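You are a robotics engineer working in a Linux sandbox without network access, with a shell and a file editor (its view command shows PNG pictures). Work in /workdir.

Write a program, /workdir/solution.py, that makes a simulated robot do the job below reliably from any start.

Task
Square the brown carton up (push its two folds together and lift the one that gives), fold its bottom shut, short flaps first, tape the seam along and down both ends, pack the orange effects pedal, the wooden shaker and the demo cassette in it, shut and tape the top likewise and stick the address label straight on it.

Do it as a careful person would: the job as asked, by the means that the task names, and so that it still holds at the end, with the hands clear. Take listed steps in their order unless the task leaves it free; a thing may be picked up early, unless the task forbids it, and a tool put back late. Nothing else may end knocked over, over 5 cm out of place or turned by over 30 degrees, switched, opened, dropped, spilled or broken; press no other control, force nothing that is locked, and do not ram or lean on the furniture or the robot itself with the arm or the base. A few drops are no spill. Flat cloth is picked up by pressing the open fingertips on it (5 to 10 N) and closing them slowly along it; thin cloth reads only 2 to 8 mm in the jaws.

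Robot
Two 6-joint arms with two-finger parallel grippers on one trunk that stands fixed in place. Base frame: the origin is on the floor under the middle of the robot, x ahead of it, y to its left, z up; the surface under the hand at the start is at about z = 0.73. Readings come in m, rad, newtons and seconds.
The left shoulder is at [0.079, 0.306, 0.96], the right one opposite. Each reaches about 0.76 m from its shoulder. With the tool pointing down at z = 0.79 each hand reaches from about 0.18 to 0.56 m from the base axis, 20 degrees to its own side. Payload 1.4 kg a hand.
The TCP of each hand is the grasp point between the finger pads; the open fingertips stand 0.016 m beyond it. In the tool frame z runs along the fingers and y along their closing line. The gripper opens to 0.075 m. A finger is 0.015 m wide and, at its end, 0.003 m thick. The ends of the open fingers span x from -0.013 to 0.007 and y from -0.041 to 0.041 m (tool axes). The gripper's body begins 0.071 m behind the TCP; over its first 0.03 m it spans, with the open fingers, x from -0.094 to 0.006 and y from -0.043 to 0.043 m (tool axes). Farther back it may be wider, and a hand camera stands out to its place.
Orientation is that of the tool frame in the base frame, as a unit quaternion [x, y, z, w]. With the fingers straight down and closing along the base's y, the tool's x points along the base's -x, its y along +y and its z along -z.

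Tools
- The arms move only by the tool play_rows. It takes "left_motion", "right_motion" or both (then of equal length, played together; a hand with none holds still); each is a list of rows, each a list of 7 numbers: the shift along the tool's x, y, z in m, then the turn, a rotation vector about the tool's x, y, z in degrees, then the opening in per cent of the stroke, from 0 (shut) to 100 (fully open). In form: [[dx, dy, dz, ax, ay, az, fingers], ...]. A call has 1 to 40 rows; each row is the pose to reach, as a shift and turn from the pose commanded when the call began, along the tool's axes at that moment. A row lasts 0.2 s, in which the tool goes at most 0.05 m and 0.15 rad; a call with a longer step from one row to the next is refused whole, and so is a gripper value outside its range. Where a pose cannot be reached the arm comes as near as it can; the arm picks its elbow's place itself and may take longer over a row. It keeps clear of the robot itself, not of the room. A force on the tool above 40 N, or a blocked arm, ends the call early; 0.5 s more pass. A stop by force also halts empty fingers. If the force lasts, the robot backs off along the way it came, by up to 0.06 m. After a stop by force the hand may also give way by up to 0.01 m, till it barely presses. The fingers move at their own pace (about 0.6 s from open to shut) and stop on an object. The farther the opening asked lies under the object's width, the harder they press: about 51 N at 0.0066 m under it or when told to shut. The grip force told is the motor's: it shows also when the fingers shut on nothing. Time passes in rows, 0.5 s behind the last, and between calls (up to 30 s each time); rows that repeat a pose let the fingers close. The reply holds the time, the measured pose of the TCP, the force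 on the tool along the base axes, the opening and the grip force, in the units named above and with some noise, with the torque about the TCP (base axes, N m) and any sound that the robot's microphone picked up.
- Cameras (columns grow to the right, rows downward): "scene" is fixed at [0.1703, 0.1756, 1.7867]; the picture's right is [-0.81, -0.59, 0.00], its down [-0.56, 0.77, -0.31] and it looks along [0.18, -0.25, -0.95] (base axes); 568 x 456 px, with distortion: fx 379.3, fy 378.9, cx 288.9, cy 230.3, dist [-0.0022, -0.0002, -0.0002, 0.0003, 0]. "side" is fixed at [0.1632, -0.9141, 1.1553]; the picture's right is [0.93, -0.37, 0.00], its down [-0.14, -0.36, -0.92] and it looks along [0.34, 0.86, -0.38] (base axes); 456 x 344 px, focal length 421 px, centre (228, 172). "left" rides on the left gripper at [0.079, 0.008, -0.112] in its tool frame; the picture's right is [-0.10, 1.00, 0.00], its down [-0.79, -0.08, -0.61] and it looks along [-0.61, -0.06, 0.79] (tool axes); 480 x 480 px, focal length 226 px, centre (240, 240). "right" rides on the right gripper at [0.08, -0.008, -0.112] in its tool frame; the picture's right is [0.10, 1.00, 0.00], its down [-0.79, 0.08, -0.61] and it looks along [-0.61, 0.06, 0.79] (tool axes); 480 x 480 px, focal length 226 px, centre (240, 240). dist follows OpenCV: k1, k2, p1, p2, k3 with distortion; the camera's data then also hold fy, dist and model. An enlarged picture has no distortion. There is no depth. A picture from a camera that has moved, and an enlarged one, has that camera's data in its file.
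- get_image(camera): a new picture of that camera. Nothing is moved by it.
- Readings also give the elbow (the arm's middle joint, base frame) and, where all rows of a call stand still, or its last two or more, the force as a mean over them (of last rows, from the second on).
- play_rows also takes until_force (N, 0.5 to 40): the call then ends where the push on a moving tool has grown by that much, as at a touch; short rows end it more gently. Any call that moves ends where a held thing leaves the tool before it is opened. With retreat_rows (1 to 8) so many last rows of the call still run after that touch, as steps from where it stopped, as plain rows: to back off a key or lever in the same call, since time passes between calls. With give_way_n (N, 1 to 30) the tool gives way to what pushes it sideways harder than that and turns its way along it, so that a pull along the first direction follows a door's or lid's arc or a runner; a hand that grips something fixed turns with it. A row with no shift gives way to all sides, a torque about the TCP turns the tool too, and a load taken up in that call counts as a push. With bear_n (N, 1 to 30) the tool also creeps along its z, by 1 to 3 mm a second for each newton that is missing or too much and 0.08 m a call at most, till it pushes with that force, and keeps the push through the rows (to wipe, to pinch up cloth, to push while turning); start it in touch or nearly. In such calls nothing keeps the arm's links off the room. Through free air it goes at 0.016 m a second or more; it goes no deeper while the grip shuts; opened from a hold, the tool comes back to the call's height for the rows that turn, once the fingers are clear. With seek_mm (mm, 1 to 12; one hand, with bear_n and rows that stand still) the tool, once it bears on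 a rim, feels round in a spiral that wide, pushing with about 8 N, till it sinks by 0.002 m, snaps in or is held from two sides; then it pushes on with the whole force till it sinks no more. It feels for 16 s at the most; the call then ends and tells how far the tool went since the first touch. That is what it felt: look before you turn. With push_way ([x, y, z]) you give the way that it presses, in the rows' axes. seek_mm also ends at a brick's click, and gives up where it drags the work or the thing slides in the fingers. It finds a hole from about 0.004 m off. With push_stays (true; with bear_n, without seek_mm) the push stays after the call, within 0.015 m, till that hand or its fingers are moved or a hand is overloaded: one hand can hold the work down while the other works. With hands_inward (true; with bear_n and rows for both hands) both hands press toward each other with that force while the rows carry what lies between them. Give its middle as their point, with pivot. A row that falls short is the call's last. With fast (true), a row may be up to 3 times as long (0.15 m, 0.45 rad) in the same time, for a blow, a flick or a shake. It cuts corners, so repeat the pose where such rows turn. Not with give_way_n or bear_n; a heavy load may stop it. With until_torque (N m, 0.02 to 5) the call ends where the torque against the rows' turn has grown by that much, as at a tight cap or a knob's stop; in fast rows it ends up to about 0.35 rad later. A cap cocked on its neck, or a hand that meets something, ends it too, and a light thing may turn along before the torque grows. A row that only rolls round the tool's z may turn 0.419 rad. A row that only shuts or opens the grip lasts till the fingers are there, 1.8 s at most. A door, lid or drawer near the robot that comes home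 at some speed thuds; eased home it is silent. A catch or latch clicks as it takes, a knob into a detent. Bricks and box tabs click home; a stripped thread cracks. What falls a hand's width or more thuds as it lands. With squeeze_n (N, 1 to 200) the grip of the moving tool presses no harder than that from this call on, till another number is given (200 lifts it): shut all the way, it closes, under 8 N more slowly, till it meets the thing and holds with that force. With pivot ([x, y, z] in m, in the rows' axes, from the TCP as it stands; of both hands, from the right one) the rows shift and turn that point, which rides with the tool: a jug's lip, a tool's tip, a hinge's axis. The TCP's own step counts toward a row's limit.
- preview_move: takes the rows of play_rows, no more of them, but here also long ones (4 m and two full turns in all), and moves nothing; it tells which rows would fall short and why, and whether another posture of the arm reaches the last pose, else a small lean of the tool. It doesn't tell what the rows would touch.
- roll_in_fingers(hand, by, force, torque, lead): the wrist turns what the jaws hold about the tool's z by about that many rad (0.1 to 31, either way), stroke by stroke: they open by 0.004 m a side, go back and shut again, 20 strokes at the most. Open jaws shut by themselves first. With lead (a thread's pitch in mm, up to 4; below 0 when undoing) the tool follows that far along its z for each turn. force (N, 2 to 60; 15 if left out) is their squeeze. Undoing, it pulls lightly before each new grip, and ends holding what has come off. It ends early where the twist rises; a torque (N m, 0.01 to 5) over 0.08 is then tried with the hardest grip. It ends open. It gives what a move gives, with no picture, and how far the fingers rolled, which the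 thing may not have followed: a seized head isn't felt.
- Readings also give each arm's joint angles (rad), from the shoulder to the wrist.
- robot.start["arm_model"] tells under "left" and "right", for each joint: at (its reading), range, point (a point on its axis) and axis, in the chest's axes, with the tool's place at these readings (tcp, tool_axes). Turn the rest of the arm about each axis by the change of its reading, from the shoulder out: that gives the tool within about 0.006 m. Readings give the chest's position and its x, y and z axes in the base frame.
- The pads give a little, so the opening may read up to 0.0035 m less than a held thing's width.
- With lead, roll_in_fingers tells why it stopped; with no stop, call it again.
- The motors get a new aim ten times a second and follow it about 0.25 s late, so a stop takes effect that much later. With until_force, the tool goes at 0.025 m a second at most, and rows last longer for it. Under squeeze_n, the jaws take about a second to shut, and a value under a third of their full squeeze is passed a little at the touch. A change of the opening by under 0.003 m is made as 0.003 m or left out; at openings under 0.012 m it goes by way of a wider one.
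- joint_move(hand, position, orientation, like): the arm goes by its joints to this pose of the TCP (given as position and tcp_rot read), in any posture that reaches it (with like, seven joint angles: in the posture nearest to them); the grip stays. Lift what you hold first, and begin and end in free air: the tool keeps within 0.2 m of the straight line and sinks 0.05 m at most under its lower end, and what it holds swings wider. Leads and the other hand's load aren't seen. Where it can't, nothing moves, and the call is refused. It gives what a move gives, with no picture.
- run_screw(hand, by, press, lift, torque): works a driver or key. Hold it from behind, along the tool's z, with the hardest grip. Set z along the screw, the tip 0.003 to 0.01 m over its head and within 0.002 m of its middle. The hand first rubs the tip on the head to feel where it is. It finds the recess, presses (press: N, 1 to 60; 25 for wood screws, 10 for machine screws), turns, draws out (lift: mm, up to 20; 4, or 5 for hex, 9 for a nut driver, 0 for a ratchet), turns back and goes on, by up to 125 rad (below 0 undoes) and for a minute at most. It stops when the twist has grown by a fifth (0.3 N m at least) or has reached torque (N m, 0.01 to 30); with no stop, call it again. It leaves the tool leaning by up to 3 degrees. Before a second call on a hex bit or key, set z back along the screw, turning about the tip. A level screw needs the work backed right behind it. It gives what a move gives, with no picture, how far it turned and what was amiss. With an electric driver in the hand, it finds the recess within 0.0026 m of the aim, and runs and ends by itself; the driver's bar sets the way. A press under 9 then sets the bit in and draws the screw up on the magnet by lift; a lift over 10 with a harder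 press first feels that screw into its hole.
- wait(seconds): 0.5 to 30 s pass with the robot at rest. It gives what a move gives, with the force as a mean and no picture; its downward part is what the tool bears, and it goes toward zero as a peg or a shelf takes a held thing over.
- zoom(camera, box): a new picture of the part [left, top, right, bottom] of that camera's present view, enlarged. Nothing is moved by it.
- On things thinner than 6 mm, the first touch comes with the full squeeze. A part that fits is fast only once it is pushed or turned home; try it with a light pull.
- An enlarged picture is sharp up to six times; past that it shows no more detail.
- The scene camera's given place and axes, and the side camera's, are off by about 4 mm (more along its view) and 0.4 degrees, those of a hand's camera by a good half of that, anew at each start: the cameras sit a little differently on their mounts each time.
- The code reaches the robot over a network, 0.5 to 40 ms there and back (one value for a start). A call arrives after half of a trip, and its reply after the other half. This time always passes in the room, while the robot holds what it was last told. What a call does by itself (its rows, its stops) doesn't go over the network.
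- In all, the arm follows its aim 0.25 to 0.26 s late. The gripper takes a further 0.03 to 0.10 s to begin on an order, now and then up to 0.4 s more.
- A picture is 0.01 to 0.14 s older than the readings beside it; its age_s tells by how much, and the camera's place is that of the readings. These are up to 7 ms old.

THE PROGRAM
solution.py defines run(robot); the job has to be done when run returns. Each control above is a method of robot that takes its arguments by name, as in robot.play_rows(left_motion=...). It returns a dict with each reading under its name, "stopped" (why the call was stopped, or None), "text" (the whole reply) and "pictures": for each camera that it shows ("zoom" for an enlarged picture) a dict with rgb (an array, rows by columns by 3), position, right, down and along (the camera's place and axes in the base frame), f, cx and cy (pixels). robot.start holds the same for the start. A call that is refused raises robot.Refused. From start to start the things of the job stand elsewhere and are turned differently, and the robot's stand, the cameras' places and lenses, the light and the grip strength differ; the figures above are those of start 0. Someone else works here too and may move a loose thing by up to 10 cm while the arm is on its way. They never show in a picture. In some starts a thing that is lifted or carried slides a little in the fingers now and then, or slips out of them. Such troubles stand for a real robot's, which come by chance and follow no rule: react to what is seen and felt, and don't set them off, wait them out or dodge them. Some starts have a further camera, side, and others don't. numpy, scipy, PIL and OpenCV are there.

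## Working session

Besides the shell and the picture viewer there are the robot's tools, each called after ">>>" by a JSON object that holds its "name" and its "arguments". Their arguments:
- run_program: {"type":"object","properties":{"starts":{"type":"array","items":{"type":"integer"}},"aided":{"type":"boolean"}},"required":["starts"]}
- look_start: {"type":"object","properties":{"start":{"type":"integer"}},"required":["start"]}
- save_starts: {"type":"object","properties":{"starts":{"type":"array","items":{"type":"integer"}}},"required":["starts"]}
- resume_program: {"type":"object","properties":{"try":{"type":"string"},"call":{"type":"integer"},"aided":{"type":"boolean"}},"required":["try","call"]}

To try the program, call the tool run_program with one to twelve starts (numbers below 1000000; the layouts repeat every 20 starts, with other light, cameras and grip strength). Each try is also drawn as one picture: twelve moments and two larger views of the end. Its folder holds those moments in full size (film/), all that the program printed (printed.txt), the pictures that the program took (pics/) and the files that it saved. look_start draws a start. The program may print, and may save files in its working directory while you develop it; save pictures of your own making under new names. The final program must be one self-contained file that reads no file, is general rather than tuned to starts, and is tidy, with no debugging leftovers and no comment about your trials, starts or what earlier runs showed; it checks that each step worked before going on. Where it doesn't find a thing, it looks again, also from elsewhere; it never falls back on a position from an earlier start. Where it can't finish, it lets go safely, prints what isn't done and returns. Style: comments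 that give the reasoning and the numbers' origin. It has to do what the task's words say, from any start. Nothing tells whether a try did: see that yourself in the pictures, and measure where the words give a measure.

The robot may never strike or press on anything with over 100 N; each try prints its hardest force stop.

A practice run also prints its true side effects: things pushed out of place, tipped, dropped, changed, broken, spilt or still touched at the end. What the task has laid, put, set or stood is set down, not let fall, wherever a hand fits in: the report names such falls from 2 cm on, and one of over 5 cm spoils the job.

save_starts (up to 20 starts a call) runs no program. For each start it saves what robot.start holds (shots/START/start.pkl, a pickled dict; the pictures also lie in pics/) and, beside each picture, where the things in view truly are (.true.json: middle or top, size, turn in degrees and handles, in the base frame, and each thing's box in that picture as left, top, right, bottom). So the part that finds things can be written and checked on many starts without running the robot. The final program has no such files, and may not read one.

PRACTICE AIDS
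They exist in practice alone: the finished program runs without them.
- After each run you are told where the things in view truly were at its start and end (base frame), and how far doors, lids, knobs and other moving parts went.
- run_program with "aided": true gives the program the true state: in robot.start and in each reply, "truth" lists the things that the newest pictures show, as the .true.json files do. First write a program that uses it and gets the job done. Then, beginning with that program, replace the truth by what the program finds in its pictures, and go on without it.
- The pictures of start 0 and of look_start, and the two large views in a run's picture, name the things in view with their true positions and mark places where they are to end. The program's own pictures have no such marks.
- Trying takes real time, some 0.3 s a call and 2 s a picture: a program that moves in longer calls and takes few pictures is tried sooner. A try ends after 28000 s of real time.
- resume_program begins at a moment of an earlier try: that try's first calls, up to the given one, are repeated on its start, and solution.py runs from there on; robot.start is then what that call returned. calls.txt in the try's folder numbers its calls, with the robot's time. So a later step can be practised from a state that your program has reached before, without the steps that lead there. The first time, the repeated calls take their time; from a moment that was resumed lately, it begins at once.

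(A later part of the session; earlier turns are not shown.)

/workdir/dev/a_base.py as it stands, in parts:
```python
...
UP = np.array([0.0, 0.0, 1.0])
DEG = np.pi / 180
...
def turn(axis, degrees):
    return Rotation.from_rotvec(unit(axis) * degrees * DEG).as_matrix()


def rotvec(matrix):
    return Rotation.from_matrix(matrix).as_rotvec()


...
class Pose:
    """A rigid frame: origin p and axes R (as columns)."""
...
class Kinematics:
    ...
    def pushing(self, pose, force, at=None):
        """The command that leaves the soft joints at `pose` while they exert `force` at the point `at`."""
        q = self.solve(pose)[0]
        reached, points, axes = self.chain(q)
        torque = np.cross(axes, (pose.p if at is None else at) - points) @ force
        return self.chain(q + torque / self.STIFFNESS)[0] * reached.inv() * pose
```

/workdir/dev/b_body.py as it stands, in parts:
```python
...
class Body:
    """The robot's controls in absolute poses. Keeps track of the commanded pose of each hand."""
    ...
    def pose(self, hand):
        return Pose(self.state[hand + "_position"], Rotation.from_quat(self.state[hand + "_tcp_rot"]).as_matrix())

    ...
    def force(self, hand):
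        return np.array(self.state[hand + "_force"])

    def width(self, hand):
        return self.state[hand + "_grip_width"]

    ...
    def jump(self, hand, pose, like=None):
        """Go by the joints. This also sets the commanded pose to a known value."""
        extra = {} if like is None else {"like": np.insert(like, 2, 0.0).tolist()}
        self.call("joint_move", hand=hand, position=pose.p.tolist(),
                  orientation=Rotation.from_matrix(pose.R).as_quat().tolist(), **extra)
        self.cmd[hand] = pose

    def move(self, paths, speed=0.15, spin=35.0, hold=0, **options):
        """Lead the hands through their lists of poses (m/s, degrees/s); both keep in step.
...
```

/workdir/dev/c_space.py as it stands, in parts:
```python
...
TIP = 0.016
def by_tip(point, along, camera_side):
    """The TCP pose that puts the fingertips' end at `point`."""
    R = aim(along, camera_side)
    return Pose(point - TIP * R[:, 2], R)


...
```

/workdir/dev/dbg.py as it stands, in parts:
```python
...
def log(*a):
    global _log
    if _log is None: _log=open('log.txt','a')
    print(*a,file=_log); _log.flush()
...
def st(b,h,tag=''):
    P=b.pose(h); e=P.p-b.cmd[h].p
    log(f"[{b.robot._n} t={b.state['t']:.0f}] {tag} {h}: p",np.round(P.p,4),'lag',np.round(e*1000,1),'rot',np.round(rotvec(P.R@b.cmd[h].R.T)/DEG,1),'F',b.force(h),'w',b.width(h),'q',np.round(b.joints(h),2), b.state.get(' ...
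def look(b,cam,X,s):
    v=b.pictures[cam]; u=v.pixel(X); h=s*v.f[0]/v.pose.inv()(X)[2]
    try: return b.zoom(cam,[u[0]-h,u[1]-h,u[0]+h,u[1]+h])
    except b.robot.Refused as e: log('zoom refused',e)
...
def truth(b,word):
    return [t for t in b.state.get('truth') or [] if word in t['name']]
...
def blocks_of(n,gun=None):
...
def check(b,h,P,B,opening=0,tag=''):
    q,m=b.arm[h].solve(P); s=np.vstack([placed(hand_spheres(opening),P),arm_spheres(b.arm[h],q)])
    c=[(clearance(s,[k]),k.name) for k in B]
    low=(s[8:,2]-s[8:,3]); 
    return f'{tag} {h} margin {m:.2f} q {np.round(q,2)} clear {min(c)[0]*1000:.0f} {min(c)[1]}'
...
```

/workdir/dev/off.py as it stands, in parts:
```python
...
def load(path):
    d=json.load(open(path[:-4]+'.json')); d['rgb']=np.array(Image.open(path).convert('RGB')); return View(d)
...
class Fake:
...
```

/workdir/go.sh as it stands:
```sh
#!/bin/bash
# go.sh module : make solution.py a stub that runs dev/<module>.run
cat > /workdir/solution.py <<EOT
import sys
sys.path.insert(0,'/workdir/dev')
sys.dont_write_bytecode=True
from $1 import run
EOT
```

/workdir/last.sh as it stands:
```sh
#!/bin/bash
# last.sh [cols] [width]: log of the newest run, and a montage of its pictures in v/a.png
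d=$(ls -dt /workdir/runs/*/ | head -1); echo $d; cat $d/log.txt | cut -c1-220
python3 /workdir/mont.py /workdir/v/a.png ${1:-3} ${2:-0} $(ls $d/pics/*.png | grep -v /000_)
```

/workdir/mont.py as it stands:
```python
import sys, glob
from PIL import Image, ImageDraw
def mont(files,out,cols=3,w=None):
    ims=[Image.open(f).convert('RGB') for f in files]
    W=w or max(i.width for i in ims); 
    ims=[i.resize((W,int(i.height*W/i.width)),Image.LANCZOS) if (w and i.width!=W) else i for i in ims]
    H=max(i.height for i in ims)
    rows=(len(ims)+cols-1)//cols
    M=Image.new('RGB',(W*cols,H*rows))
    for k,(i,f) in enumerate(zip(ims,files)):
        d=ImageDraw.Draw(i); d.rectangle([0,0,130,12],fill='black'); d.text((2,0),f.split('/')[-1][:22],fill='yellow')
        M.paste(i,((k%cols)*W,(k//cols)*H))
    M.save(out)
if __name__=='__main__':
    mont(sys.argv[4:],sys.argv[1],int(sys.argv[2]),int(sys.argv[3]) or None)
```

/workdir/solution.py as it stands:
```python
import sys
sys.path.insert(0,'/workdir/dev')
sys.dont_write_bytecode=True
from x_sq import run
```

```bash
cd /workdir; cat dev/a_base.py dev/b_body.py dev/c_space.py
```

```text
import time

import cv2
import numpy as np
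from scipy import ndimage, optimize
from scipy.spatial.transform import Rotation

UP = np.array([0.0, 0.0, 1.0])
DEG = np.pi / 180
HANDS = ("left", "right")


class Failed(Exception):
    """A step did not work and could not be put right."""


def vec(*values):
    return np.array(values, float)


def unit(v):
    v = np.asarray(v, float)
    return v / np.linalg.norm(v)


def turn(axis, degrees):
    return Rotation.from_rotvec(unit(axis) * degrees * DEG).as_matrix()


def rotvec(matrix):
    return Rotation.from_matrix(matrix).as_rotvec()


def heading(degrees):
    return vec(np.cos(degrees * DEG), np.sin(degrees * DEG), 0)


def bearing(v):
    return np.arctan2(v[1], v[0]) / DEG


def wrap(degrees, period=360.0):
    return (degrees + period / 2) % period - period / 2


class Pose:
    """A rigid frame: origin p and axes R (as columns)."""

    def __init__(self, p=(0, 0, 0), R=None):
        self.p = np.array(p, float)
        self.R = np.eye(3) if R is None else np.array(R, float)

    def __mul__(self, other):
        return Pose(self.p + self.R @ other.p, self.R @ other.R)

    def __call__(self, *point):
        """Points given in this frame, in the parent frame."""
        return np.asarray(point[0] if len(point) == 1 else point, float) @ self.R.T + self.p

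    def inv(self):
        return Pose(-self.R.T @ self.p, self.R.T)

    def moved(self, shift):
        return Pose(self.p + shift, self.R)

    def turned(self, axis, degrees, about=None):
        about = self.p if about is None else about
        R = turn(axis, degrees)
        return Pose(about + R @ (self.p - about), R @ self.R)

    def toward(self, other, share):
        part = Rotation.from_rotvec(share * rotvec(other.R @ self.R.T)).as_matrix()
        return Pose(self.p + share * (other.p - self.p), part @ self.R)

    def gap(self, other):
        """Distance (m) and angle (rad) to another pose."""
        return np.linalg.norm(other.p - self.p), np.linalg.norm(rotvec(other.R @ self.R.T))


def aim(along, camera_side):
    """Tool axes with the fingers along `along` and the camera (tool x) toward `camera_side`."""
    z = unit(along)
    x = unit(camera_side - z * np.dot(camera_side, z))
    return np.column_stack([x, np.cross(z, x), z])


class Kinematics:
    """One arm's geometry, read from robot.start["arm_model"], for its six real joints.

    The arm is a yaw joint, three pitch joints in one plane, a wrist yaw and a roll,
    so a pose can be solved in closed form.
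    """

    REAL = [0, 1, 3, 4, 5, 6]
    STIFFNESS = vec(80, 80, 80, 10, 10, 10)  # N m/rad: reported joint torque over joint lag

    def __init__(self, model, chest):
        self.zero = np.array(model["at"])[self.REAL]
        self.low, self.high = np.array(model["range"])[self.REAL].T
        self.points = chest(np.array(model["point"])[self.REAL])
        self.axes = np.array([unit(chest.R @ a) for a in np.array(model["axis"])[self.REAL]])
        self.tool = chest * Pose(model["tcp"], Rotation.from_matrix(np.array(model["tool_axes"]).T).as_matrix())
        self.cross = [np.cross(np.eye(3), a) for a in self.axes]
        base, shoulder, elbow, pitch, yaw, roll = self.points
        self.base = vec(base[0], base[1], shoulder[2])
        self.mirror = np.sign(self.axes[0, 2])
        self.offset = np.linalg.norm(shoulder - self.base)
        self.upper, self.fore = np.linalg.norm(elbow - shoulder), np.linalg.norm(pitch - elbow)
        outward = np.cross(self.axes[1], UP)
        self.crank = np.arctan2((pitch - elbow) @ outward, (pitch - elbow)[2]) - self.zero[1] - self.zero[2]
        wrist = roll + self.axes[5] * ((yaw - roll) @ self.axes[5])
        self.link = np.linalg.norm(wrist - pitch)
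        self.wrist = self.tool.inv()(wrist)

    def chain(self, q):
        """The tool's pose, and a point on and the direction of each joint's axis."""
        R, p = np.eye(3), np.zeros(3)
        points, axes = np.empty((6, 3)), np.empty((6, 3))
        for i, angle in enumerate(q - self.zero):
            points[i], axes[i] = R @ self.points[i] + p, R @ self.axes[i]
            K = self.cross[i]
            R = R @ (np.eye(3) + np.sin(angle) * K + (1 - np.cos(angle)) * K @ K)
            p = points[i] - R @ self.points[i]
        return Pose(p, R) * self.tool, points, axes

    def solve(self, goal):
        """Joint angles for a pose, and how far the nearest joint is from its stop (rad; below 0: out of reach)."""
        w = goal(self.wrist) - self.base
        radius = np.hypot(w[0], w[1])
        out, side = vec(w[0], w[1], 0) / radius, vec(-w[1], w[0], 0) / radius
        x, _, z = goal.R.T
        pitch = np.arctan2(z @ out, z[2]) % (2 * np.pi)
        r, h = radius - self.offset - self.link * np.sin(pitch), w[2] - self.link * np.cos(pitch)
        reach = np.hypot(r, h)
        cosine = (reach ** 2 - self.upper ** 2 - self.fore ** 2) / (2 * self.upper * self.fore)
        bend = np.arccos(np.clip(cosine, -1, 1))
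        shoulder = np.arctan2(r, h) - np.arctan2(self.fore * np.sin(bend), self.upper + self.fore * np.cos(bend))
        elbow = bend - self.crank
        normal = out * np.cos(pitch) - UP * np.sin(pitch)
        q = vec(self.mirror * np.arctan2(w[1], w[0]), shoulder, elbow, pitch - shoulder - elbow,
                np.arccos(np.clip(self.mirror * (z @ side), -1, 1)),
                self.mirror * np.arctan2(np.cross(normal, x) @ z, normal @ x))
        # A stretched elbow counts as a stop too: 0.3 rad of bend is 6 mm short of full reach.
        stretch = bend - 0.3 if cosine < 1 else -0.3 - 5 * (reach - self.upper - self.fore)
        return q, min((q - self.low).min(), (self.high - q).min(), stretch)

    def pushing(self, pose, force, at=None):
        """The command that leaves the soft joints at `pose` while they exert `force` at the point `at`."""
        q = self.solve(pose)[0]
        reached, points, axes = self.chain(q)
        torque = np.cross(axes, (pose.p if at is None else at) - points) @ force
        return self.chain(q + torque / self.STIFFNESS)[0] * reached.inv() * pose
import re
from a_base import *


class View:
    """A picture with its camera: maps between pixels and the base frame."""

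    def __init__(self, data):
        self.rgb = np.ascontiguousarray(data["rgb"])
        axes = np.column_stack([data["right"], data["down"], data["along"]])
        self.pose = Pose(data["position"], Rotation.from_matrix(axes).as_matrix())
        self.f = vec(data["f"], data.get("fy", data["f"]))
        self.c = vec(data["cx"], data["cy"])
        self.dist = np.array(data.get("dist", np.zeros(5)), float)

    def pixel(self, points):
        d = self.pose.inv()(points)
        xy = d[..., :2] / np.maximum(d[..., 2:], 1e-3)
        if self.dist.any():
            k1, k2, p1, p2, k3 = self.dist
            x, y = xy[..., 0], xy[..., 1]
            r2 = np.minimum(x * x + y * y, 1.5)
            radial = 1 + r2 * (k1 + r2 * (k2 + r2 * k3))
            xy = np.stack([x * radial + 2 * p1 * x * y + p2 * (r2 + 2 * x * x),
                           y * radial + p1 * (r2 + 2 * y * y) + 2 * p2 * x * y], -1)
        return xy * self.f + self.c - 0.5

    def ray(self, pixels):
        xy = (np.asarray(pixels, float) + 0.5 - self.c) / self.f
        if self.dist.any():
            xy = cv2.undistortPoints(xy.reshape(-1, 1, 2), np.eye(3), self.dist).reshape(xy.shape)
        return np.concatenate([xy, np.ones_like(xy[..., :1])], -1) @ self.pose.R.T

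    def hit(self, pixels, z):
        """Where the pixels' rays meet the level z."""
        d = self.ray(pixels)
        return self.pose.p + d * ((z - self.pose.p[2]) / d[..., 2:])


class Body:
    """The robot's controls in absolute poses. Keeps track of the commanded pose of each hand."""

    def __init__(self, robot):
        self.robot = robot
        self.state = dict(robot.start)
        self.pictures = {name: View(data) for name, data in robot.start["pictures"].items()}
        chest = Pose(self.state["chest position"], np.array(self.state["chest axes"]).T)
        self.arm = {h: Kinematics(robot.start["arm_model"][h], chest) for h in HANDS}
        self.cmd = {h: self.pose(h) for h in HANDS}
        self.grip = {h: 100.0 for h in HANDS}

    def call(self, name, **arguments):
        reply = getattr(self.robot, name)(**arguments)
        self.state.update(reply)
        return reply

    def pose(self, hand):
        return Pose(self.state[hand + "_position"], Rotation.from_quat(self.state[hand + "_tcp_rot"]).as_matrix())

    def joints(self, hand):
        return np.array(self.state[hand + "_joint angles"])[Kinematics.REAL]

    def force(self, hand):
        return np.array(self.state[hand + "_force"])

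    def width(self, hand):
        return self.state[hand + "_grip_width"]

    def picture(self, camera):
        return View(self.call("get_image", camera=camera)["pictures"][camera])

    def zoom(self, camera, box):
        return View(self.call("zoom", camera=camera, box=[float(b) for b in box])["pictures"]["zoom"])

    def wait(self, seconds=0.5):
        self.call("wait", seconds=seconds)

    def jump(self, hand, pose, like=None):
        """Go by the joints. This also sets the commanded pose to a known value."""
        extra = {} if like is None else {"like": np.insert(like, 2, 0.0).tolist()}
        self.call("joint_move", hand=hand, position=pose.p.tolist(),
                  orientation=Rotation.from_matrix(pose.R).as_quat().tolist(), **extra)
        self.cmd[hand] = pose

    def move(self, paths, speed=0.15, spin=35.0, hold=0, **options):
        """Lead the hands through their lists of poses (m/s, degrees/s); both keep in step.

        A number in a list is a new opening in per cent. Returns why the move was stopped, or None.
        """
        paths = {h: list(p) if isinstance(p, (list, tuple)) else [p] for h, p in paths.items()}
        now = {h: (self.cmd[h], self.grip[h]) for h in paths}
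        rows = []
        for k in range(max(len(p) for p in paths.values())):
            goal, count = dict(now), 1
            for h, path in paths.items():
                if k < len(path) and isinstance(path[k], Pose):
                    goal[h] = (path[k], now[h][1])
                    far, angle = now[h][0].gap(path[k])
                    # A row lasts 0.2 s and may go 0.05 m and 0.15 rad.
                    count = max(count, int(np.ceil(max(far / min(0.2 * speed, 0.048),
                                                       angle / min(0.2 * spin * DEG, 0.145)) - 1e-6)))
                elif k < len(path):
                    goal[h] = (now[h][0], float(path[k]))
            rows += [{h: (now[h][0].toward(goal[h][0], i / count), goal[h][1]) for h in paths}
                     for i in range(1, count + 1)]
            now = goal
        rows += [now] * hold
        for first in range(0, len(rows), 40):
            stopped = self.play(rows[first:first + 40], options)
            if stopped:
                return stopped
        return None

    def play(self, rows, options):
        motions = {}
        for h in rows[0]:
            back = self.cmd[h].inv()
            steps = [(back * row[h][0], row[h][1]) for row in rows]
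            motions[h + "_motion"] = [[*s.p.tolist(), *(rotvec(s.R) / DEG).tolist(), g] for s, g in steps]
        reply = self.call("play_rows", **motions, **options)
        stopped = reply["stopped"]
        found = re.search(r"row (\d+)", stopped or "")
        k = min(int(found.group(1)), len(rows)) - 1 if found else len(rows) - 1
        for h in rows[0]:
            start, (end, self.grip[h]) = rows[k - 1][h][0] if k else self.cmd[h], rows[k][h]
            if stopped:
                # The command is left on the stopped row's line, as far along as the tool got.
                line = end.p - start.p
                share = (self.pose(h).p - start.p) @ line / max(line @ line, 1e-8)
                end = start.toward(end, float(np.clip(share, -3, 1)))
            self.cmd[h] = end
        return stopped
from b_body import *

TIP = 0.016


def by_tip(point, along, camera_side):
    """The TCP pose that puts the fingertips' end at `point`."""
    R = aim(along, camera_side)
    return Pose(point - TIP * R[:, 2], R)


def hand_spheres(opening):
    """The gripper as spheres (x, y, z, radius) in the tool frame, for an opening in m."""
    balls = []
    for side in (-1, 1):
        # A finger is a wedge: flat on the camera's side, widening toward -x, thickening outward.
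        for back, width, thick in ((0.003, 0.010, 0.003), (0.012, 0.020, 0.005), (0.024, 0.031, 0.007),
                                   (0.038, 0.043, 0.013), (0.052, 0.056, 0.020), (0.066, 0.078, 0.026),
                                   (0.082, 0.102, 0.030)):
            r = thick / 2
            for x in np.linspace(0.007 - r, 0.007 - width + r, 2 if back < 0.02 else 4):
                balls.append((x, side * (opening / 2 + r), TIP - back, r))
        balls += [(x, side * 0.030, -0.088, 0.014) for x in (-0.007, -0.032, -0.057, -0.082)]
    balls += [(x, 0, -0.088, 0.014) for x in (-0.007, -0.044, -0.082)]
    balls += [(-0.08, 0, -0.11, 0.016)] + [(-0.044, 0, z, 0.031) for z in (-0.115, -0.14, -0.166)]
    balls += [(x, 0, -0.127, 0.010) for x in (0.0, 0.02, 0.04, 0.06)] + [(0.085, 0, -0.126, 0.022)]
    return np.array(balls)


def arm_spheres(arm, q):
    """The links from the elbow to the wrist as spheres in the base frame."""
    pose, points, axes = arm.chain(q)
    elbow, pitch, wrist = points[2], points[3], pose(arm.wrist)
    balls = [(*(elbow + (pitch - elbow) * s), 0.045 - 0.008 * s) for s in np.linspace(0, 1, 7)]
    balls += [(*(points[1] + (elbow - points[1]) * s), 0.04) for s in (0.25, 0.5, 0.75)]
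    # The wrist yaw motor sits beside the hand, on its axis.
    motor = unit(points[4] - wrist)
    balls += [(*(wrist + motor * 0.055), 0.036), (*((wrist + pitch) / 2 + motor * 0.045), 0.034)]
    return np.array(balls)


class Block:
    """An upright box that stands for a thing the arms must keep off."""

    def __init__(self, name, frame, size):
        self.name, self.frame, self.half = name, frame, np.array(size, float) / 2

    def distance(self, points):
        d = np.abs((points - self.frame.p) @ self.frame.R) - self.half
        return np.linalg.norm(np.maximum(d, 0), axis=-1) + np.minimum(d.max(-1), 0)


def clearance(balls, blocks):
    return min((block.distance(balls[:, :3]) - balls[:, 3]).min() for block in blocks) if blocks else 1.0


def between(balls, others):
    gaps = np.linalg.norm(balls[:, None, :3] - others[None, :, :3], axis=-1) - balls[:, None, 3] - others[None, :, 3]
    return gaps.min()


def placed(balls, pose):
    return np.column_stack([pose(balls[:, :3]), balls[:, 3]])
```

```bash
cd /workdir; cat dev/dbg.py dev/off.py dev/x_sq.py
```

```text
import pickle, os, json
from b_body import *
from PIL import Image
np.set_printoptions(precision=4,suppress=True,linewidth=200)
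_log=None
def log(*a):
    global _log
    if _log is None: _log=open('log.txt','a')
    print(*a,file=_log); _log.flush()
def save(name,rgb): Image.fromarray(np.ascontiguousarray(rgb)).save(name if name.endswith('.png') else name+'.png')
def st(b,h,tag=''):
    P=b.pose(h); e=P.p-b.cmd[h].p
    log(f"[{b.robot._n} t={b.state['t']:.0f}] {tag} {h}: p",np.round(P.p,4),'lag',np.round(e*1000,1),'rot',np.round(rotvec(P.R@b.cmd[h].R.T)/DEG,1),'F',b.force(h),'w',b.width(h),'q',np.round(b.joints(h),2), b.state.get('stopped') or '')
def look(b,cam,X,s):
    v=b.pictures[cam]; u=v.pixel(X); h=s*v.f[0]/v.pose.inv()(X)[2]
    try: return b.zoom(cam,[u[0]-h,u[1]-h,u[0]+h,u[1]+h])
    except b.robot.Refused as e: log('zoom refused',e)
def handlook(b,cam,X,s):
    b.pictures[cam]=View(dict(rgb=np.zeros((480,480,3),np.uint8),position=(0,0,0),right=(1,0,0),down=(0,1,0),along=(0,0,1),f=226,cx=240,cy=240))
    sg=1 if cam=='left' else -1
    Rm=Rotation.from_matrix(np.column_stack([[-0.1*sg,1,0],[-0.79,-0.08*sg,-0.61],[-0.61,-0.06*sg,0.79]])).as_matrix()
    b.pictures[cam].pose=b.pose(cam)*Pose([0.08,0.008*sg,-0.112],Rm)
    return look(b,cam,X,s)
def truth(b,word):
    return [t for t in b.state.get('truth') or [] if word in t['name']]
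def angles(b,tag=''):
    log(tag,' '.join(f"{t['name'].replace('brown carton ','').replace(' flap','')}={t['now']:.0f}" for t in b.state.get('truth') or [] if 'now' in t))
from c_space import *
import glob as _g
def things(n):
    T={}
    for f in _g.glob(f'/workdir/shots/{n%20}/pics/*.true.json'):
        for t in json.load(open(f))['things']: T[t['name']]=t
    return T
def blocks_of(n,gun=None):
    T=things(n); B=[]
    for k,t in T.items():
        if 'size' in t and 'centre' in t and 'carton' not in k and 'label' not in k and 'gun' not in k:
            B.append(Block(k,Pose(t['centre'],turn(UP,t['yaw'])),t['size']))
    t=T['address label']; F=Pose(t['centre'],turn(UP,t['yaw']))
    B.append(Block('feeder',Pose(F(0,0.026,-0.038),F.R),(0.12,0.118,0.075))); B.append(Block('label',F,(0.076,0.114,0.004)))
    if gun is not None:
        B+= [Block('roll',Pose(gun(0.036,0.009,0),gun.R),(0.108,0.108,0.058)),Block('handle',Pose(gun(-0.088,-0.017,0),gun.R),(0.13,0.024,0.032)),Block('head',Pose(gun(0.125,-0.035,0),gun.R),(0.06,0.06,0.058))]
    return B
def check(b,h,P,B,opening=0,tag=''):
    q,m=b.arm[h].solve(P); s=np.vstack([placed(hand_spheres(opening),P),arm_spheres(b.arm[h],q)])
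    c=[(clearance(s,[k]),k.name) for k in B]
    low=(s[8:,2]-s[8:,3]); 
    return f'{tag} {h} margin {m:.2f} q {np.round(q,2)} clear {min(c)[0]*1000:.0f} {min(c)[1]}'
_call=Body.call
_rec=[]
def _spy(self,name,**a):
    r=_call(self,name,**a); return r
def rec(b,h):
    _rec.append((h,b.cmd[h],b.pose(h),b.joints(h),b.force(h),np.array(b.state[h+'_ft_torque']))); pickle.dump(_rec,open('rec.pkl','wb'))
import sys; sys.path.insert(0,'/workdir/dev')
from dbg import *
import glob
def load(path):
    d=json.load(open(path[:-4]+'.json')); d['rgb']=np.array(Image.open(path).convert('RGB')); return View(d)
def ortho(v,F,xr,yr,res=0.0005,grid=0.01):
    xs=np.arange(xr[0],xr[1],res); ys=np.arange(yr[1],yr[0],-res)
    X,Y=np.meshgrid(xs,ys); P=F(np.stack([X,Y,0*X],-1)); u=v.pixel(P).astype(np.float32)
    im=cv2.remap(v.rgb,u[...,0],u[...,1],cv2.INTER_CUBIC)
    if grid:
        o=im.copy()
        for x in np.arange(np.ceil(xr[0]/grid),xr[1]/grid):
            c=int(round((x*grid-xr[0])/res)); cv2.line(o,(c,0),(c,len(ys)),(255,255,0) if x%5==0 else (255,255,255),1)
            if x%5==0: cv2.putText(im,f'{x*grid*1000:.0f}',(c+2,12),0,0.4,(255,255,0));cv2.putText(o,f'{x*grid*1000:.0f}',(c+2,12),0,0.4,(255,255,0))
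        for y in np.arange(np.ceil(yr[0]/grid),yr[1]/grid):
            c=int(round((yr[1]-y*grid)/res)); cv2.line(o,(0,c),(len(xs),c),(255,255,0) if y%5==0 else (255,255,255),1)
            if y%5==0: cv2.putText(im,f'{y*grid*1000:.0f}',(2,c-2),0,0.4,(255,255,0));cv2.putText(o,f'{y*grid*1000:.0f}',(2,c-2),0,0.4,(255,255,0))
        im=cv2.addWeighted(im,0.8,o,0.2,0)
    return im
class Fake:
    def __init__(s,n): s.start=pickle.load(open(f'/workdir/shots/{n}/start.pkl','rb'))
def things(n):
    T={}
    for f in glob.glob(f'/workdir/shots/{n}/pics/*.true.json'):
        for t in json.load(open(f))['things']: T[t['name']]=t
    return T
from dbg import *
def snap(b,X,tag,s=0.22,cam='scene'):
    look(b,cam,X,s); log(tag,[t['now'] for t in truth(b,'wall')],[(t['centre'],t['yaw'],t['tilt']) for t in truth(b,'brown carton') if t['name']=='brown carton'], b.force('right'), b.pose('right').p)
def run(robot):
    b=Body(robot)
    C=Pose([0.375,-0.185,0.73],turn(UP,-90))
    B=blocks_of(9,Pose([0.424,-0.571,0.759],turn(UP,10)))
    for aL,aR in [(25,-12),(-10,-12),(-10,20),(25,0)]:
        u,v,_=C.R.T
        L=lambda x,z: by_tip(C(x,0,z),u*np.tan(aL*DEG)-UP+v*0.1,-v)
        Rr=lambda x,z: by_tip(C(x,0,z),-u*np.tan(aR*DEG)-UP+v*0.1,-v)
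        log(aL,aR,check(b,'left',L(-0.115,0.08),B),check(b,'right',Rr(0.265,0.08),B))
        if not hasattr(robot,'joint_move'): continue
        b.jump('left',L(-0.122,0.08)); b.jump('right',Rr(0.272,0.08))
        b.move({'left':[0,L(-0.122,0.02)],'right':[0,Rr(0.272,0.02)]},hold=2)
        z={}
        for h,f,x in (('left',L,-0.122),('right',Rr,0.272)):
            b.move({h:f(x,-0.03)},speed=0.02,until_force=4)
            z[h]=b.pose(h)(0,0,0.016)[2]-0.73
        log(z)
        for F in (4,8,12,16,20,24):
            b.move({'left':b.arm['left'].pushing(L(-0.114,z['left']),0.8*F*u-UP*(4+0.5*F)),'right':b.arm['right'].pushing(Rr(0.25,z['right']+0.001),-F*u-UP*0.5)},speed=0.05,hold=2)
            snap(b,C(0.07,0,0.05),f'F{F}',cam='side')
            if [t['now'] for t in truth(b,'t wall')][0]>2.3: break
        b.move({'left':[L(-0.122,z['left']+0.002),L(-0.13,0.08)],'right':[Rr(0.28,z['right']+0.003),Rr(0.28,0.08)]},speed=0.1,hold=2)
        snap(b,C(0.0,0,0.05),'rel')
        t=[t for t in truth(b,'brown carton') if t['name']=='brown carton'][0]
        C=Pose([*t['centre'][:2],0.73],turn(UP,t['yaw']))
if __name__=='__main__':
    from off import Fake
    import dbg; log=print; run(Fake(9))
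```

View /workdir/start0/pics/000_scene.png

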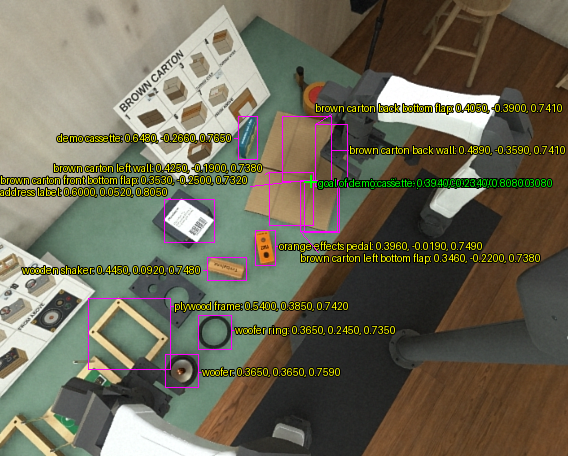

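```bash
cd /workdir; ls v runs; ls shots/9/pics; cat shots/9/pics/000_scene.true.json | python3 -c "
import json,sys
d=json.load(sys.stdin)
for t in d['things']: print(t)
"
```

```text
runs:
002_start4
003_start4
004_start0
004_start4
004_start7
005_start4
006_start4
007_start4
008_start4
009_start9
010_start9
011_start9
012_start17
013_start9
014_start9
015_start9

v:
a.png
scenes0.png
scenes1.png
000_left.json
000_left.png
000_left.true.json
000_right.json
000_right.png
000_right.true.json
000_scene.json
000_scene.png
000_scene.true.json
000_side.json
000_side.png
000_side.true.json
{'name': 'brown carton', 'centre': [0.375, -0.185, 0.732], 'size': [0.21, 0.101, 0.004], 'yaw': -90.0, 'tilt': 0, 'foot_top_z': [0.73, 0.733], 'box': [232, 241, 309, 305]}
{'name': 'orange effects pedal', 'centre': [0.564, -0.095, 0.749], 'size': [0.04, 0.092, 0.039], 'yaw': -102.0, 'tilt': 0, 'foot_top_z': [0.73, 0.769], 'box': [153, 226, 199, 269]}
{'name': 'brown carton inside', 'top': [0.33, -0.185, 0.808], 'size': [0.198, 0.138], 'yaw': -90.0}
{'name': 'wooden shaker', 'centre': [0.364, 0.108, 0.748], 'size': [0.036, 0.1, 0.036], 'yaw': -13.0, 'tilt': 0, 'foot_top_z': [0.73, 0.766], 'box': [189, 353, 238, 409]}
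{'name': 'demo cassette', 'centre': [0.565, -0.26, 0.765], 'size': [0.109, 0.017, 0.07], 'yaw': -88.0, 'tilt': 0, 'foot_top_z': [0.73, 0.8], 'box': [196, 151, 229, 209]}
{'name': 'address label', 'centre': [0.5, 0.055, 0.805], 'size': [0.076, 0.114, 0.0], 'yaw': -90.0, 'tilt': 0, 'foot_top_z': [0.804, 0.806], 'box': [122, 286, 196, 349]}
{'name': 'woofer', 'centre': [0.315, 0.365, 0.759], 'size': [0.08, 0.08, 0.058], 'yaw': -90.0, 'tilt': 0, 'foot_top_z': [0.73, 0.788]}
{'name': 'brass thumb nut', 'centre': [0.295, 0.463, 0.737], 'size': [0.021, 0.021, 0.014], 'yaw': -90.0, 'tilt': 0, 'foot_top_z': [0.73, 0.744]}
{'name': 'brass thumb nut', 'centre': [0.35, 0.463, 0.737], 'size': [0.021, 0.021, 0.014], 'yaw': -90.0, 'tilt': 0, 'foot_top_z': [0.73, 0.744]}
{'name': 'woofer ring', 'centre': [0.315, 0.245, 0.735], 'size': [0.088, 0.088, 0.011], 'yaw': -90.0, 'tilt': 0, 'foot_top_z': [0.73, 0.741], 'box': [177, 438, 226, 461]}
{'name': 'plywood frame', 'centre': [0.49, 0.385, 0.742], 'size': [0.18, 0.115, 0.024], 'yaw': 0.0, 'tilt': 0, 'foot_top_z': [0.73, 0.754], 'box': [35, 439, 90, 461]}
{'name': 'brown carton left bottom flap', 'centre': [0.29, -0.155, 0.738], 'handles': [[0.26, -0.179, 0.739]], 'moves': 'turns', 'axis': [0.0, -1.0, 0.03], 'pivot': [0.328, -0.155, 0.738], 'now': 0.0, 'shut_open': [90.0, 0.0], 'box': [276, 241, 339, 318]}
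{'name': 'brown carton front bottom flap', 'centre': [0.286, -0.185, 0.732], 'handles': [[0.256, -0.151, 0.732]], 'moves': 'turns', 'axis': [0.0, 1.0, 0.0], 'pivot': [0.324, -0.185, 0.732], 'now': 0.0, 'shut_open': [90.0, 0.0], 'box': [279, 234, 352, 319]}
{'name': 'brown carton left wall', 'centre': [0.375, -0.155, 0.738], 'moves': 'turns', 'axis': [-1.0, 0.0, 0.0], 'pivot': [0.375, -0.23, 0.739], 'now': 2.0, 'shut_open': [90.0, 0.0], 'box': [233, 222, 307, 304]}
{'name': 'brown carton back bottom flap', 'centre': [0.286, -0.335, 0.741], 'handles': [[0.256, -0.369, 0.741]], 'moves': 'turns', 'axis': [0.0, -1.0, 0.0], 'pivot': [0.324, -0.335, 0.741], 'now': 0.0, 'shut_open': [90.0, 0.0], 'box': [309, 164, 379, 255]}
{'name': 'brown carton back wall', 'centre': [0.375, -0.335, 0.741], 'moves': 'turns', 'axis': [-1.0, 0.0, 0.0], 'pivot': [0.375, -0.44, 0.739], 'now': 178.0, 'shut_open': [90.0, 0.0], 'box': [265, 156, 349, 242]}
```

```bash
cd /workdir; grep -h -o "stopped.\{0,200\}" runs/*/calls.txt | head -5; head -c 1500 runs/015_start9/calls.txt; grep -h "blocked\|limit" runs/*/log.txt | cut -c1-400 | head -5
python3 - <<'E'
import re
s=open('/workdir/dev/b_body.py').read()
s=s.replace('''            if stopped:
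                # The command is left''','''            if stopped and "now the measured one" in reply["text"]:
                end = self.pose(h)
            elif stopped:
                # The command is left''')
open('/workdir/dev/b_body.py','w').write(s)
E
cat > dev/x_sq.py <<'E'
from dbg import *
def snap(b,X,tag,s=0.22,cam='scene'):
    look(b,cam,X,s); log(tag,[t['now'] for t in truth(b,'t wall')],[(t['centre'],t['yaw'],t['tilt']) for t in truth(b,'brown carton') if t['name']=='brown carton'], b.force('right'), b.pose('right').p)
def run(robot):
    b=Body(robot)
    C=Pose([0.375,-0.185,0.73],turn(UP,-90))
    B=blocks_of(9,Pose([0.424,-0.571,0.759],turn(UP,10)))
    aL,aR=30,30
    for w,F in [(0.010,12),(0.010,18),(0.014,18),(0.006,18),(0.0,18)]:
        u,v,_=C.R.T
        def L(x,z): return by_tip(C(x,0,z),u*np.tan(aL*DEG)-UP+v*0.0,-v)
        def Rr(x,z): return by_tip(C(x,0,z),-u*np.tan(aR*DEG)-UP+v*0.0,-v)
        log(w,F,check(b,'left',L(-0.115,0.08),B),check(b,'right',Rr(0.265,0.08),B))
        if not hasattr(robot,'joint_move'): continue
        b.jump('left',L(-0.122,0.08)); b.jump('right',Rr(0.28,0.08))
        b.move({'left':[0,L(-0.122,0.02)],'right':[w/0.075*100,Rr(0.28,0.025)]},hold=4)
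        z={}
        for h,f,x in (('left',L,-0.122),('right',Rr,0.28)):
            b.move({h:f(x,-0.03)},speed=0.02,until_force=4)
            z[h]=b.pose(h)(0,0,0.016)[2]-0.73
        log(z,b.width('right'))
        go=lambda F,x,dz,dn: b.move({'left':b.arm['left'].pushing(L(-0.110,z['left']),0.9*F*u-UP*(3+0.2*F)),'right':b.arm['right'].pushing(Rr(x,z['right']+dz),-F*u-UP*dn)},speed=0.05,hold=2)
        go(5,0.26,0,2); go(F,0.26,0,2)
        snap(b,C(0.25,0,0.0),f'F{F}',cam='side',s=0.06)
        go(F,0.26,0.015,-1)
        snap(b,C(0.07,0,0.05),f'lift',cam='side')
        a=[t['now'] for t in truth(b,'t wall')][0]
        if a>3.5:
            go(6,0.255,0.04,-1)
            snap(b,C(0.07,0,0.05),f'lift2',cam='side')
            go(3,0.26,0.01,0)
        b.move({'left':[L(-0.122,z['left']+0.002),L(-0.13,0.08)],'right':[Rr(0.285,z['right']+0.003),Rr(0.285,0.08)]},speed=0.1,hold=2)
        snap(b,C(0.0,0,0.05),'rel')
        t=[t for t in truth(b,'brown carton') if t['name']=='brown carton'][0]
        C=Pose([*t['centre'][:2],0.73],turn(UP,t['yaw']))
if __name__=='__main__':
    from off import Fake
    import dbg; log=print; run(Fake(9))
E
cd dev; python3 x_sq.py | cut -c1-200 | head -2
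```

```text
1 1.4 s joint_move
2 2.7 s joint_move
3 4.9 s play_rows
4 6.9 s play_rows
5 9.5 s play_rows
6 12.1 s play_rows
7 12.1 s zoom
8 13.9 s play_rows
9 13.9 s zoom
10 15.3 s play_rows
11 15.3 s zoom
12 16.7 s play_rows
13 16.7 s zoom
14 18.1 s play_rows
15 18.1 s zoom
16 19.5 s play_rows
17 19.5 s zoom
18 20.9 s play_rows
19 20.9 s zoom
20 22.3 s play_rows
21 22.3 s zoom
22 24.6 s play_rows
23 24.7 s zoom
24 26.4 s play_rows
25 26.5 s zoom
26 29.0 s play_rows
27 30.6 s wait
28 30.6 s zoom
[17 t=19]  left: p [ 0.334  -0.0719  0.7512] lag [-1.3  5.3  2. ] rot [0.2 0.8 1.3] F [-0.2 -0.1  0.3] w 0.0 q [ 0.82  0.72  1.99 -0.14  1.45  0.96] stopped in row 5 (right hand): the arm was blocked (hand on something outside); the commanded pose is now the measured one
[17 t=19]  right: p [ 0.432  -0.3869  0.9165] lag [ 96.8 -64.8  47.7] rot [-24.5 -23.2  -7. ] F [ 0.9 -0.3 -0.3] w 0.0 q [-0.31  0.04  2.17  0.25  1.33 -0.2 ] stopped in row 5 (right hand): the arm was blocked (hand on something outside); the commanded pose is now the measured one
[22 t=38]  right: p [ 0.4963 -0.4237  0.7459] lag [ -0.6  -3.7 105.2] rot [-0.2  3.2 -0.5] F [-0.2 -0.8  2.4] w 0.0 q [-0.26  0.98  1.31  0.71  1.54 -0.25] stopped in row 3 (right hand): the force on the tool passed its limit at 42 N (the readings are from after the stop); the commanded pose is now the measured one
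stopped in row 3 (right hand): the force on the tool passed its limit at 42 N (the readings are from after the stop); the commanded pose is now the measured one
0.01 12  left margin 0.96 q [0.66 0.77 1.5  0.53 1.16 0.73] clear 56 feeder  right margin 0.27 q [-0.59  0.86  1.33  1.26  1.14 -0.66] clear 56 roll
0.01 18  left margin 0.96 q [0.66 0.77 1.5  0.53 1.16 0.73] clear 56 feeder  right margin 0.27 q [-0.59  0.86  1.33  1.26  1.14 -0.66] clear 56 roll
```

>>> {"name": "run_program", "arguments": {"starts": [9], "aided": true}}

```text
start 9: the program ran to its end; ended at 76 s after 60 calls; force stops 0; side effects: none; picture: runs/016_start9/film.png
truly, at the start (base frame, m): brown carton middle [0.375, -0.185, 0.732], turned -90.0 degrees; orange effects pedal middle [0.564, -0.095, 0.749], turned -102.0 degrees; brown carton inside top [0.33, -0.185, 0.808], turned -90.0 degrees; wooden shaker middle [0.364, 0.108, 0.748], turned -13.0 degrees; demo cassette middle [0.565, -0.26, 0.765], turned -88.0 degrees; address label middle [0.5, 0.055, 0.805], turned -90.0 degrees; woofer middle [0.315, 0.365, 0.759], turned -90.0 degrees; brass thumb nut middle [0.295, 0.463, 0.737], turned -90.0 degrees; brass thumb nut middle [0.35, 0.463, 0.737], turned -90.0 degrees; woofer ring middle [0.315, 0.245, 0.735], turned -90.0 degrees; plywood frame middle [0.49, 0.385, 0.742], turned 0.0 degrees; brown carton left bottom flap middle [0.29, -0.155, 0.738], turned to 0.0 degrees (shut 90.0, open 0.0); brown carton front bottom flap middle [0.286, -0.185, 0.732], turned to 0.0 degrees (shut 90.0, open 0.0); brown carton left wall middle [0.375, -0.155, 0.738], turned to 2.0 degrees (shut 90.0, open 0.0); brown carton back bottom flap middle [0.286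, -0.335, 0.741], turned to 0.0 degrees (shut 90.0, open 0.0); brown carton back wall middle [0.375, -0.335, 0.741], turned to 178.0 degrees (shut 90.0, open 0.0)
truly, at the end (base frame, m): brown carton middle [0.375, -0.185, 0.732], turned -90.0 degrees; orange effects pedal middle [0.564, -0.095, 0.749], turned -102.0 degrees; brown carton inside top [0.33, -0.185, 0.808], turned -90.0 degrees; wooden shaker middle [0.364, 0.108, 0.748], turned -13.0 degrees; demo cassette middle [0.565, -0.26, 0.765], turned -88.0 degrees; address label middle [0.5, 0.055, 0.805], turned -90.0 degrees; red tape gun middle [0.424, -0.571, 0.759], turned 10.0 degrees; brown carton left wall middle [0.375, -0.155, 0.738], turned to 2.0 degrees (shut 90.0, open 0.0); brown carton right wall middle [0.375, -0.365, 0.734], turned to 2.0 degrees (shut 90.0, open 0.0); brown carton left top flap middle [0.46, -0.155, 0.738], turned to 0.0 degrees (shut 90.0, open 0.0); brown carton left bottom flap middle [0.29, -0.155, 0.738], turned to 0.0 degrees (shut 90.0, open 0.0); brown carton back wall middle [0.375, -0.335, 0.741], turned to 178.0 degrees (shut 90.0, open 0.0); brown carton right top flap middle [0.46, -0.365, 0.734], turned to -0.0 degrees (shut 90.0, open 0.0); brown carton right bottom flap middle [0.29, -0.365, 0.734], turned to -0.0 degrees (shut 90.0, open 0.0); brown carton front top flap middle [0.464, -0.185, 0.732], turned to 0.0 degrees (shut 90.0, open 0.0); brown carton back top flap middle [0.464, -0.335, 0.741], turned to 0.0 degrees (shut 90.0, open 0.0)
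truly, parts that move: brown carton left bottom flap turns from 90 (shut) to 0 (open) degrees: 0 at the start, 0 to 0 on the way, 0 at the end; brown carton front bottom flap turns from 90 (shut) to 0 (open) degrees: 0 at the start, 0 to 0 on the way, 0 at the end; brown carton left wall turns from 90 (shut) to 0 (open) degrees: 2 at the start, 2 to 2 on the way, 2 at the end; brown carton back bottom flap turns from 90 (shut) to 0 (open) degrees: 0 at the start, 0 to 0 on the way, 0 at the end; brown carton back wall turns from 90 (shut) to 0 (open) degrees: 178 at the start, 178 to 178 on the way, 178 at the end; brown carton left top flap turns from 90 (shut) to 0 (open) degrees: 0 at the start, 0 to 0 on the way, 0 at the end; brown carton front top flap turns from 90 (shut) to 0 (open) degrees: 0 at the start, 0 to 0 on the way, 0 at the end; brown carton back top flap turns from 90 (shut) to 0 (open) degrees: 0 at the start, 0 to 0 on the way, 0 at the end
```

```bash
cd /workdir; ./last.sh 5 380 | grep -v margin
```

```text
/workdir/runs/016_start9/
{'left': np.float64(0.026161587032268452), 'right': np.float64(0.02058068039903249)} 0.0094
F12 [2.0, 2.0] [([0.375, -0.185, 0.732], -90.0, 0)] [ 0.3 -0.4  0.6] [ 0.3639 -0.4017  0.7771]
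lift [2.0, 2.0] [([0.375, -0.185, 0.732], -90.0, 0)] [-0.3  0.3 -0.2] [ 0.3589 -0.3966  0.7972]
rel [2.0, 2.0] [([0.375, -0.185, 0.732], -90.0, 0)] [ 0.5 -0.6 -0.3] [ 0.3754 -0.4779  0.8208]
{'left': np.float64(0.026197640949940704), 'right': np.float64(0.02181572815223065)} 0.0095
F18 [2.0, 2.0] [([0.375, -0.185, 0.732], -90.0, 0)] [ 0.8 -0.3  0.4] [ 0.3596 -0.3786  0.7907]
lift [2.0, 2.0] [([0.375, -0.185, 0.732], -90.0, 0)] [ 0.1  0.1 -0.9] [ 0.3567 -0.3736  0.8108]
rel [2.0, 2.0] [([0.375, -0.185, 0.732], -90.0, 0)] [-0.8  0.3 -0.2] [ 0.3747 -0.4787  0.8207]
{'left': np.float64(0.02598177597307083), 'right': np.float64(0.02224620061945015)} 0.0135
F18 [2.0, 2.0] [([0.375, -0.185, 0.732], -90.0, 0)] [0.3 0.1 0.6] [ 0.3573 -0.3764  0.7964]
lift [2.0, 2.0] [([0.375, -0.185, 0.732], -90.0, 0)] [-0.4 -0.5  0. ] [ 0.3551 -0.3727  0.818 ]
rel [2.0, 2.0] [([0.375, -0.185, 0.732], -90.0, 0)] [-0.2  0.1 -1. ] [ 0.3741 -0.4777  0.8261]
{'left': np.float64(0.026313608148496148), 'right': np.float64(0.020915995200309068)} 0.0051
F18 [2.0, 2.0] [([0.375, -0.185, 0.732], -90.0, 0)] [-1.3  0.5 -0.7] [ 0.3598 -0.3783  0.7899]
lift [2.0, 2.0] [([0.375, -0.185, 0.732], -90.0, 0)] [ 0.2  0.6 -0.8] [ 0.3578 -0.374   0.8106]
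rel [2.0, 2.0] [([0.375, -0.185, 0.732], -90.0, 0)] [-0.3  0.1 -0.5] [ 0.3754 -0.4784  0.8187]
{'left': np.float64(0.02686181475537941), 'right': np.float64(0.01634655877407143)} 0.0
F18 [2.0, 2.0] [([0.375, -0.185, 0.732], -90.0, 0)] [ 0.  -0.6 -0.4] [ 0.3576 -0.3761  0.7875]
lift [2.0, 2.0] [([0.375, -0.185, 0.732], -90.0, 0)] [ 0.2 -0.1 -0.8] [ 0.3552 -0.3725  0.8089]
rel [2.0, 2.0] [([0.375, -0.185, 0.732], -90.0, 0)] [-0.8  0.1 -1. ] [ 0.3731 -0.4765  0.8233]
```

```bash
cd /workdir; cat > dev/x_fr.py <<'E'
from dbg import *
def run(robot):
    b=Body(robot)
    C=Pose([0.375,-0.185,0.73],turn(UP,-90)); u,v,_=C.R.T
    def L(x,z): return by_tip(C(x,0,z),u*np.tan(30*DEG)-UP,-v)
    def Rr(x,z): return by_tip(C(x,0,z),-u*np.tan(30*DEG)-UP,-v)
    b.jump('left',L(-0.13,0.08)); b.jump('right',Rr(0.28,0.08))
    b.move({'left':[0,L(-0.13,0.03)],'right':[0,Rr(0.28,0.03)]},hold=4)
    for h,f,x in (('left',L,-0.13),('right',Rr,0.28)):
        st(b,h,'before')
        b.move({h:f(x,-0.02)},speed=0.02,until_force=4); log(b.state['text'][:500]); st(b,h,'uf')
        b.move({h:f(x,0.04)})
        for z in np.arange(0.03,-0.03,-0.005):
            b.move({h:f(x,z)}); P=b.pose(h); log(h,f'{z*1000:.0f}',np.round((P(0,0,TIP)-C(x,0,0))*1000,1),np.round(rotvec(P.R@b.cmd[h].R.T)/DEG,1),b.force(h))
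        for z in np.arange(-0.02,0.03,0.01):
            b.move({h:f(x,z)}); P=b.pose(h); log(h,f'{z*1000:.0f}',np.round((P(0,0,TIP)-C(x,0,0))*1000,1),np.round(rotvec(P.R@b.cmd[h].R.T)/DEG,1),b.force(h))
        b.move({h:f(x,-0.0)},speed=0.02,bear_n=4); log(b.state['text'][:700]); st(b,h,'bear')
        b.move({h:f(x,0.04)})
E
./go.sh x_fr
```

```text
(no output)
```

>>> {"name": "run_program", "arguments": {"starts": [9], "aided": true}}

```text
start 9: the program ran to its end; ended at 41 s after 45 calls; force stops 0; side effects: none; picture: runs/017_start9/film.png
truly, at the start (base frame, m): brown carton middle [0.375, -0.185, 0.732], turned -90.0 degrees; orange effects pedal middle [0.564, -0.095, 0.749], turned -102.0 degrees; brown carton inside top [0.33, -0.185, 0.808], turned -90.0 degrees; wooden shaker middle [0.364, 0.108, 0.748], turned -13.0 degrees; demo cassette middle [0.565, -0.26, 0.765], turned -88.0 degrees; address label middle [0.5, 0.055, 0.805], turned -90.0 degrees; woofer middle [0.315, 0.365, 0.759], turned -90.0 degrees; brass thumb nut middle [0.295, 0.463, 0.737], turned -90.0 degrees; brass thumb nut middle [0.35, 0.463, 0.737], turned -90.0 degrees; woofer ring middle [0.315, 0.245, 0.735], turned -90.0 degrees; plywood frame middle [0.49, 0.385, 0.742], turned 0.0 degrees; brown carton left bottom flap middle [0.29, -0.155, 0.738], turned to 0.0 degrees (shut 90.0, open 0.0); brown carton front bottom flap middle [0.286, -0.185, 0.732], turned to 0.0 degrees (shut 90.0, open 0.0); brown carton left wall middle [0.375, -0.155, 0.738], turned to 2.0 degrees (shut 90.0, open 0.0); brown carton back bottom flap middle [0.286, -0.335, 0.741], turned to 0.0 degrees (shut 90.0, open 0.0); brown carton back wall middle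 [0.375, -0.335, 0.741], turned to 178.0 degrees (shut 90.0, open 0.0)
truly, at the end (base frame, m): brown carton middle [0.375, -0.185, 0.732], turned -90.0 degrees; orange effects pedal middle [0.564, -0.095, 0.749], turned -102.0 degrees; brown carton inside top [0.33, -0.185, 0.808], turned -90.0 degrees; wooden shaker middle [0.364, 0.108, 0.748], turned -13.0 degrees; demo cassette middle [0.565, -0.26, 0.765], turned -88.0 degrees; address label middle [0.5, 0.055, 0.805], turned -90.0 degrees; brown carton right wall middle [0.375, -0.365, 0.734], turned to 2.0 degrees (shut 90.0, open 0.0); brown carton left wall middle [0.375, -0.155, 0.738], turned to 2.0 degrees (shut 90.0, open 0.0); red tape gun middle [0.424, -0.572, 0.759], turned 9.0 degrees; brown carton back wall middle [0.375, -0.335, 0.741], turned to 178.0 degrees (shut 90.0, open 0.0); brown carton right top flap middle [0.46, -0.365, 0.734], turned to -0.0 degrees (shut 90.0, open 0.0); brown carton right bottom flap middle [0.29, -0.365, 0.734], turned to -0.0 degrees (shut 90.0, open 0.0); brown carton left top flap middle [0.46, -0.155, 0.738], turned to 0.0 degrees (shut 90.0, open 0.0); brown carton left bottom flap middle [0.29, -0.155, 0.738], turned to 0.0 degrees (shut 90.0, open 0.0); brown carton back top flap middle [0.464, -0.335, 0.741], turned to 0.0 degrees (shut 90.0, open 0.0); brown carton back bottom flap middle [0.286, -0.335, 0.741], turned to 0.0 degrees (shut 90.0, open 0.0)
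truly, parts that move: brown carton left bottom flap turns from 90 (shut) to 0 (open) degrees: 0 at the start, 0 to 0 on the way, 0 at the end; brown carton front bottom flap turns from 90 (shut) to 0 (open) degrees: 0 at the start, 0 to 0 on the way, 0 at the end; brown carton left wall turns from 90 (shut) to 0 (open) degrees: 2 at the start, 2 to 2 on the way, 2 at the end; brown carton back bottom flap turns from 90 (shut) to 0 (open) degrees: 0 at the start, 0 to 0 on the way, 0 at the end; brown carton back wall turns from 90 (shut) to 0 (open) degrees: 178 at the start, 178 to 178 on the way, 178 at the end; brown carton left top flap turns from 90 (shut) to 0 (open) degrees: 0 at the start, 0 to 0 on the way, 0 at the end; brown carton front top flap turns from 90 (shut) to 0 (open) degrees: 0 at the start, 0 to 0 on the way, 0 at the end; brown carton back top flap turns from 90 (shut) to 0 (open) degrees: 0 at the start, 0 to 0 on the way, 0 at the end
```

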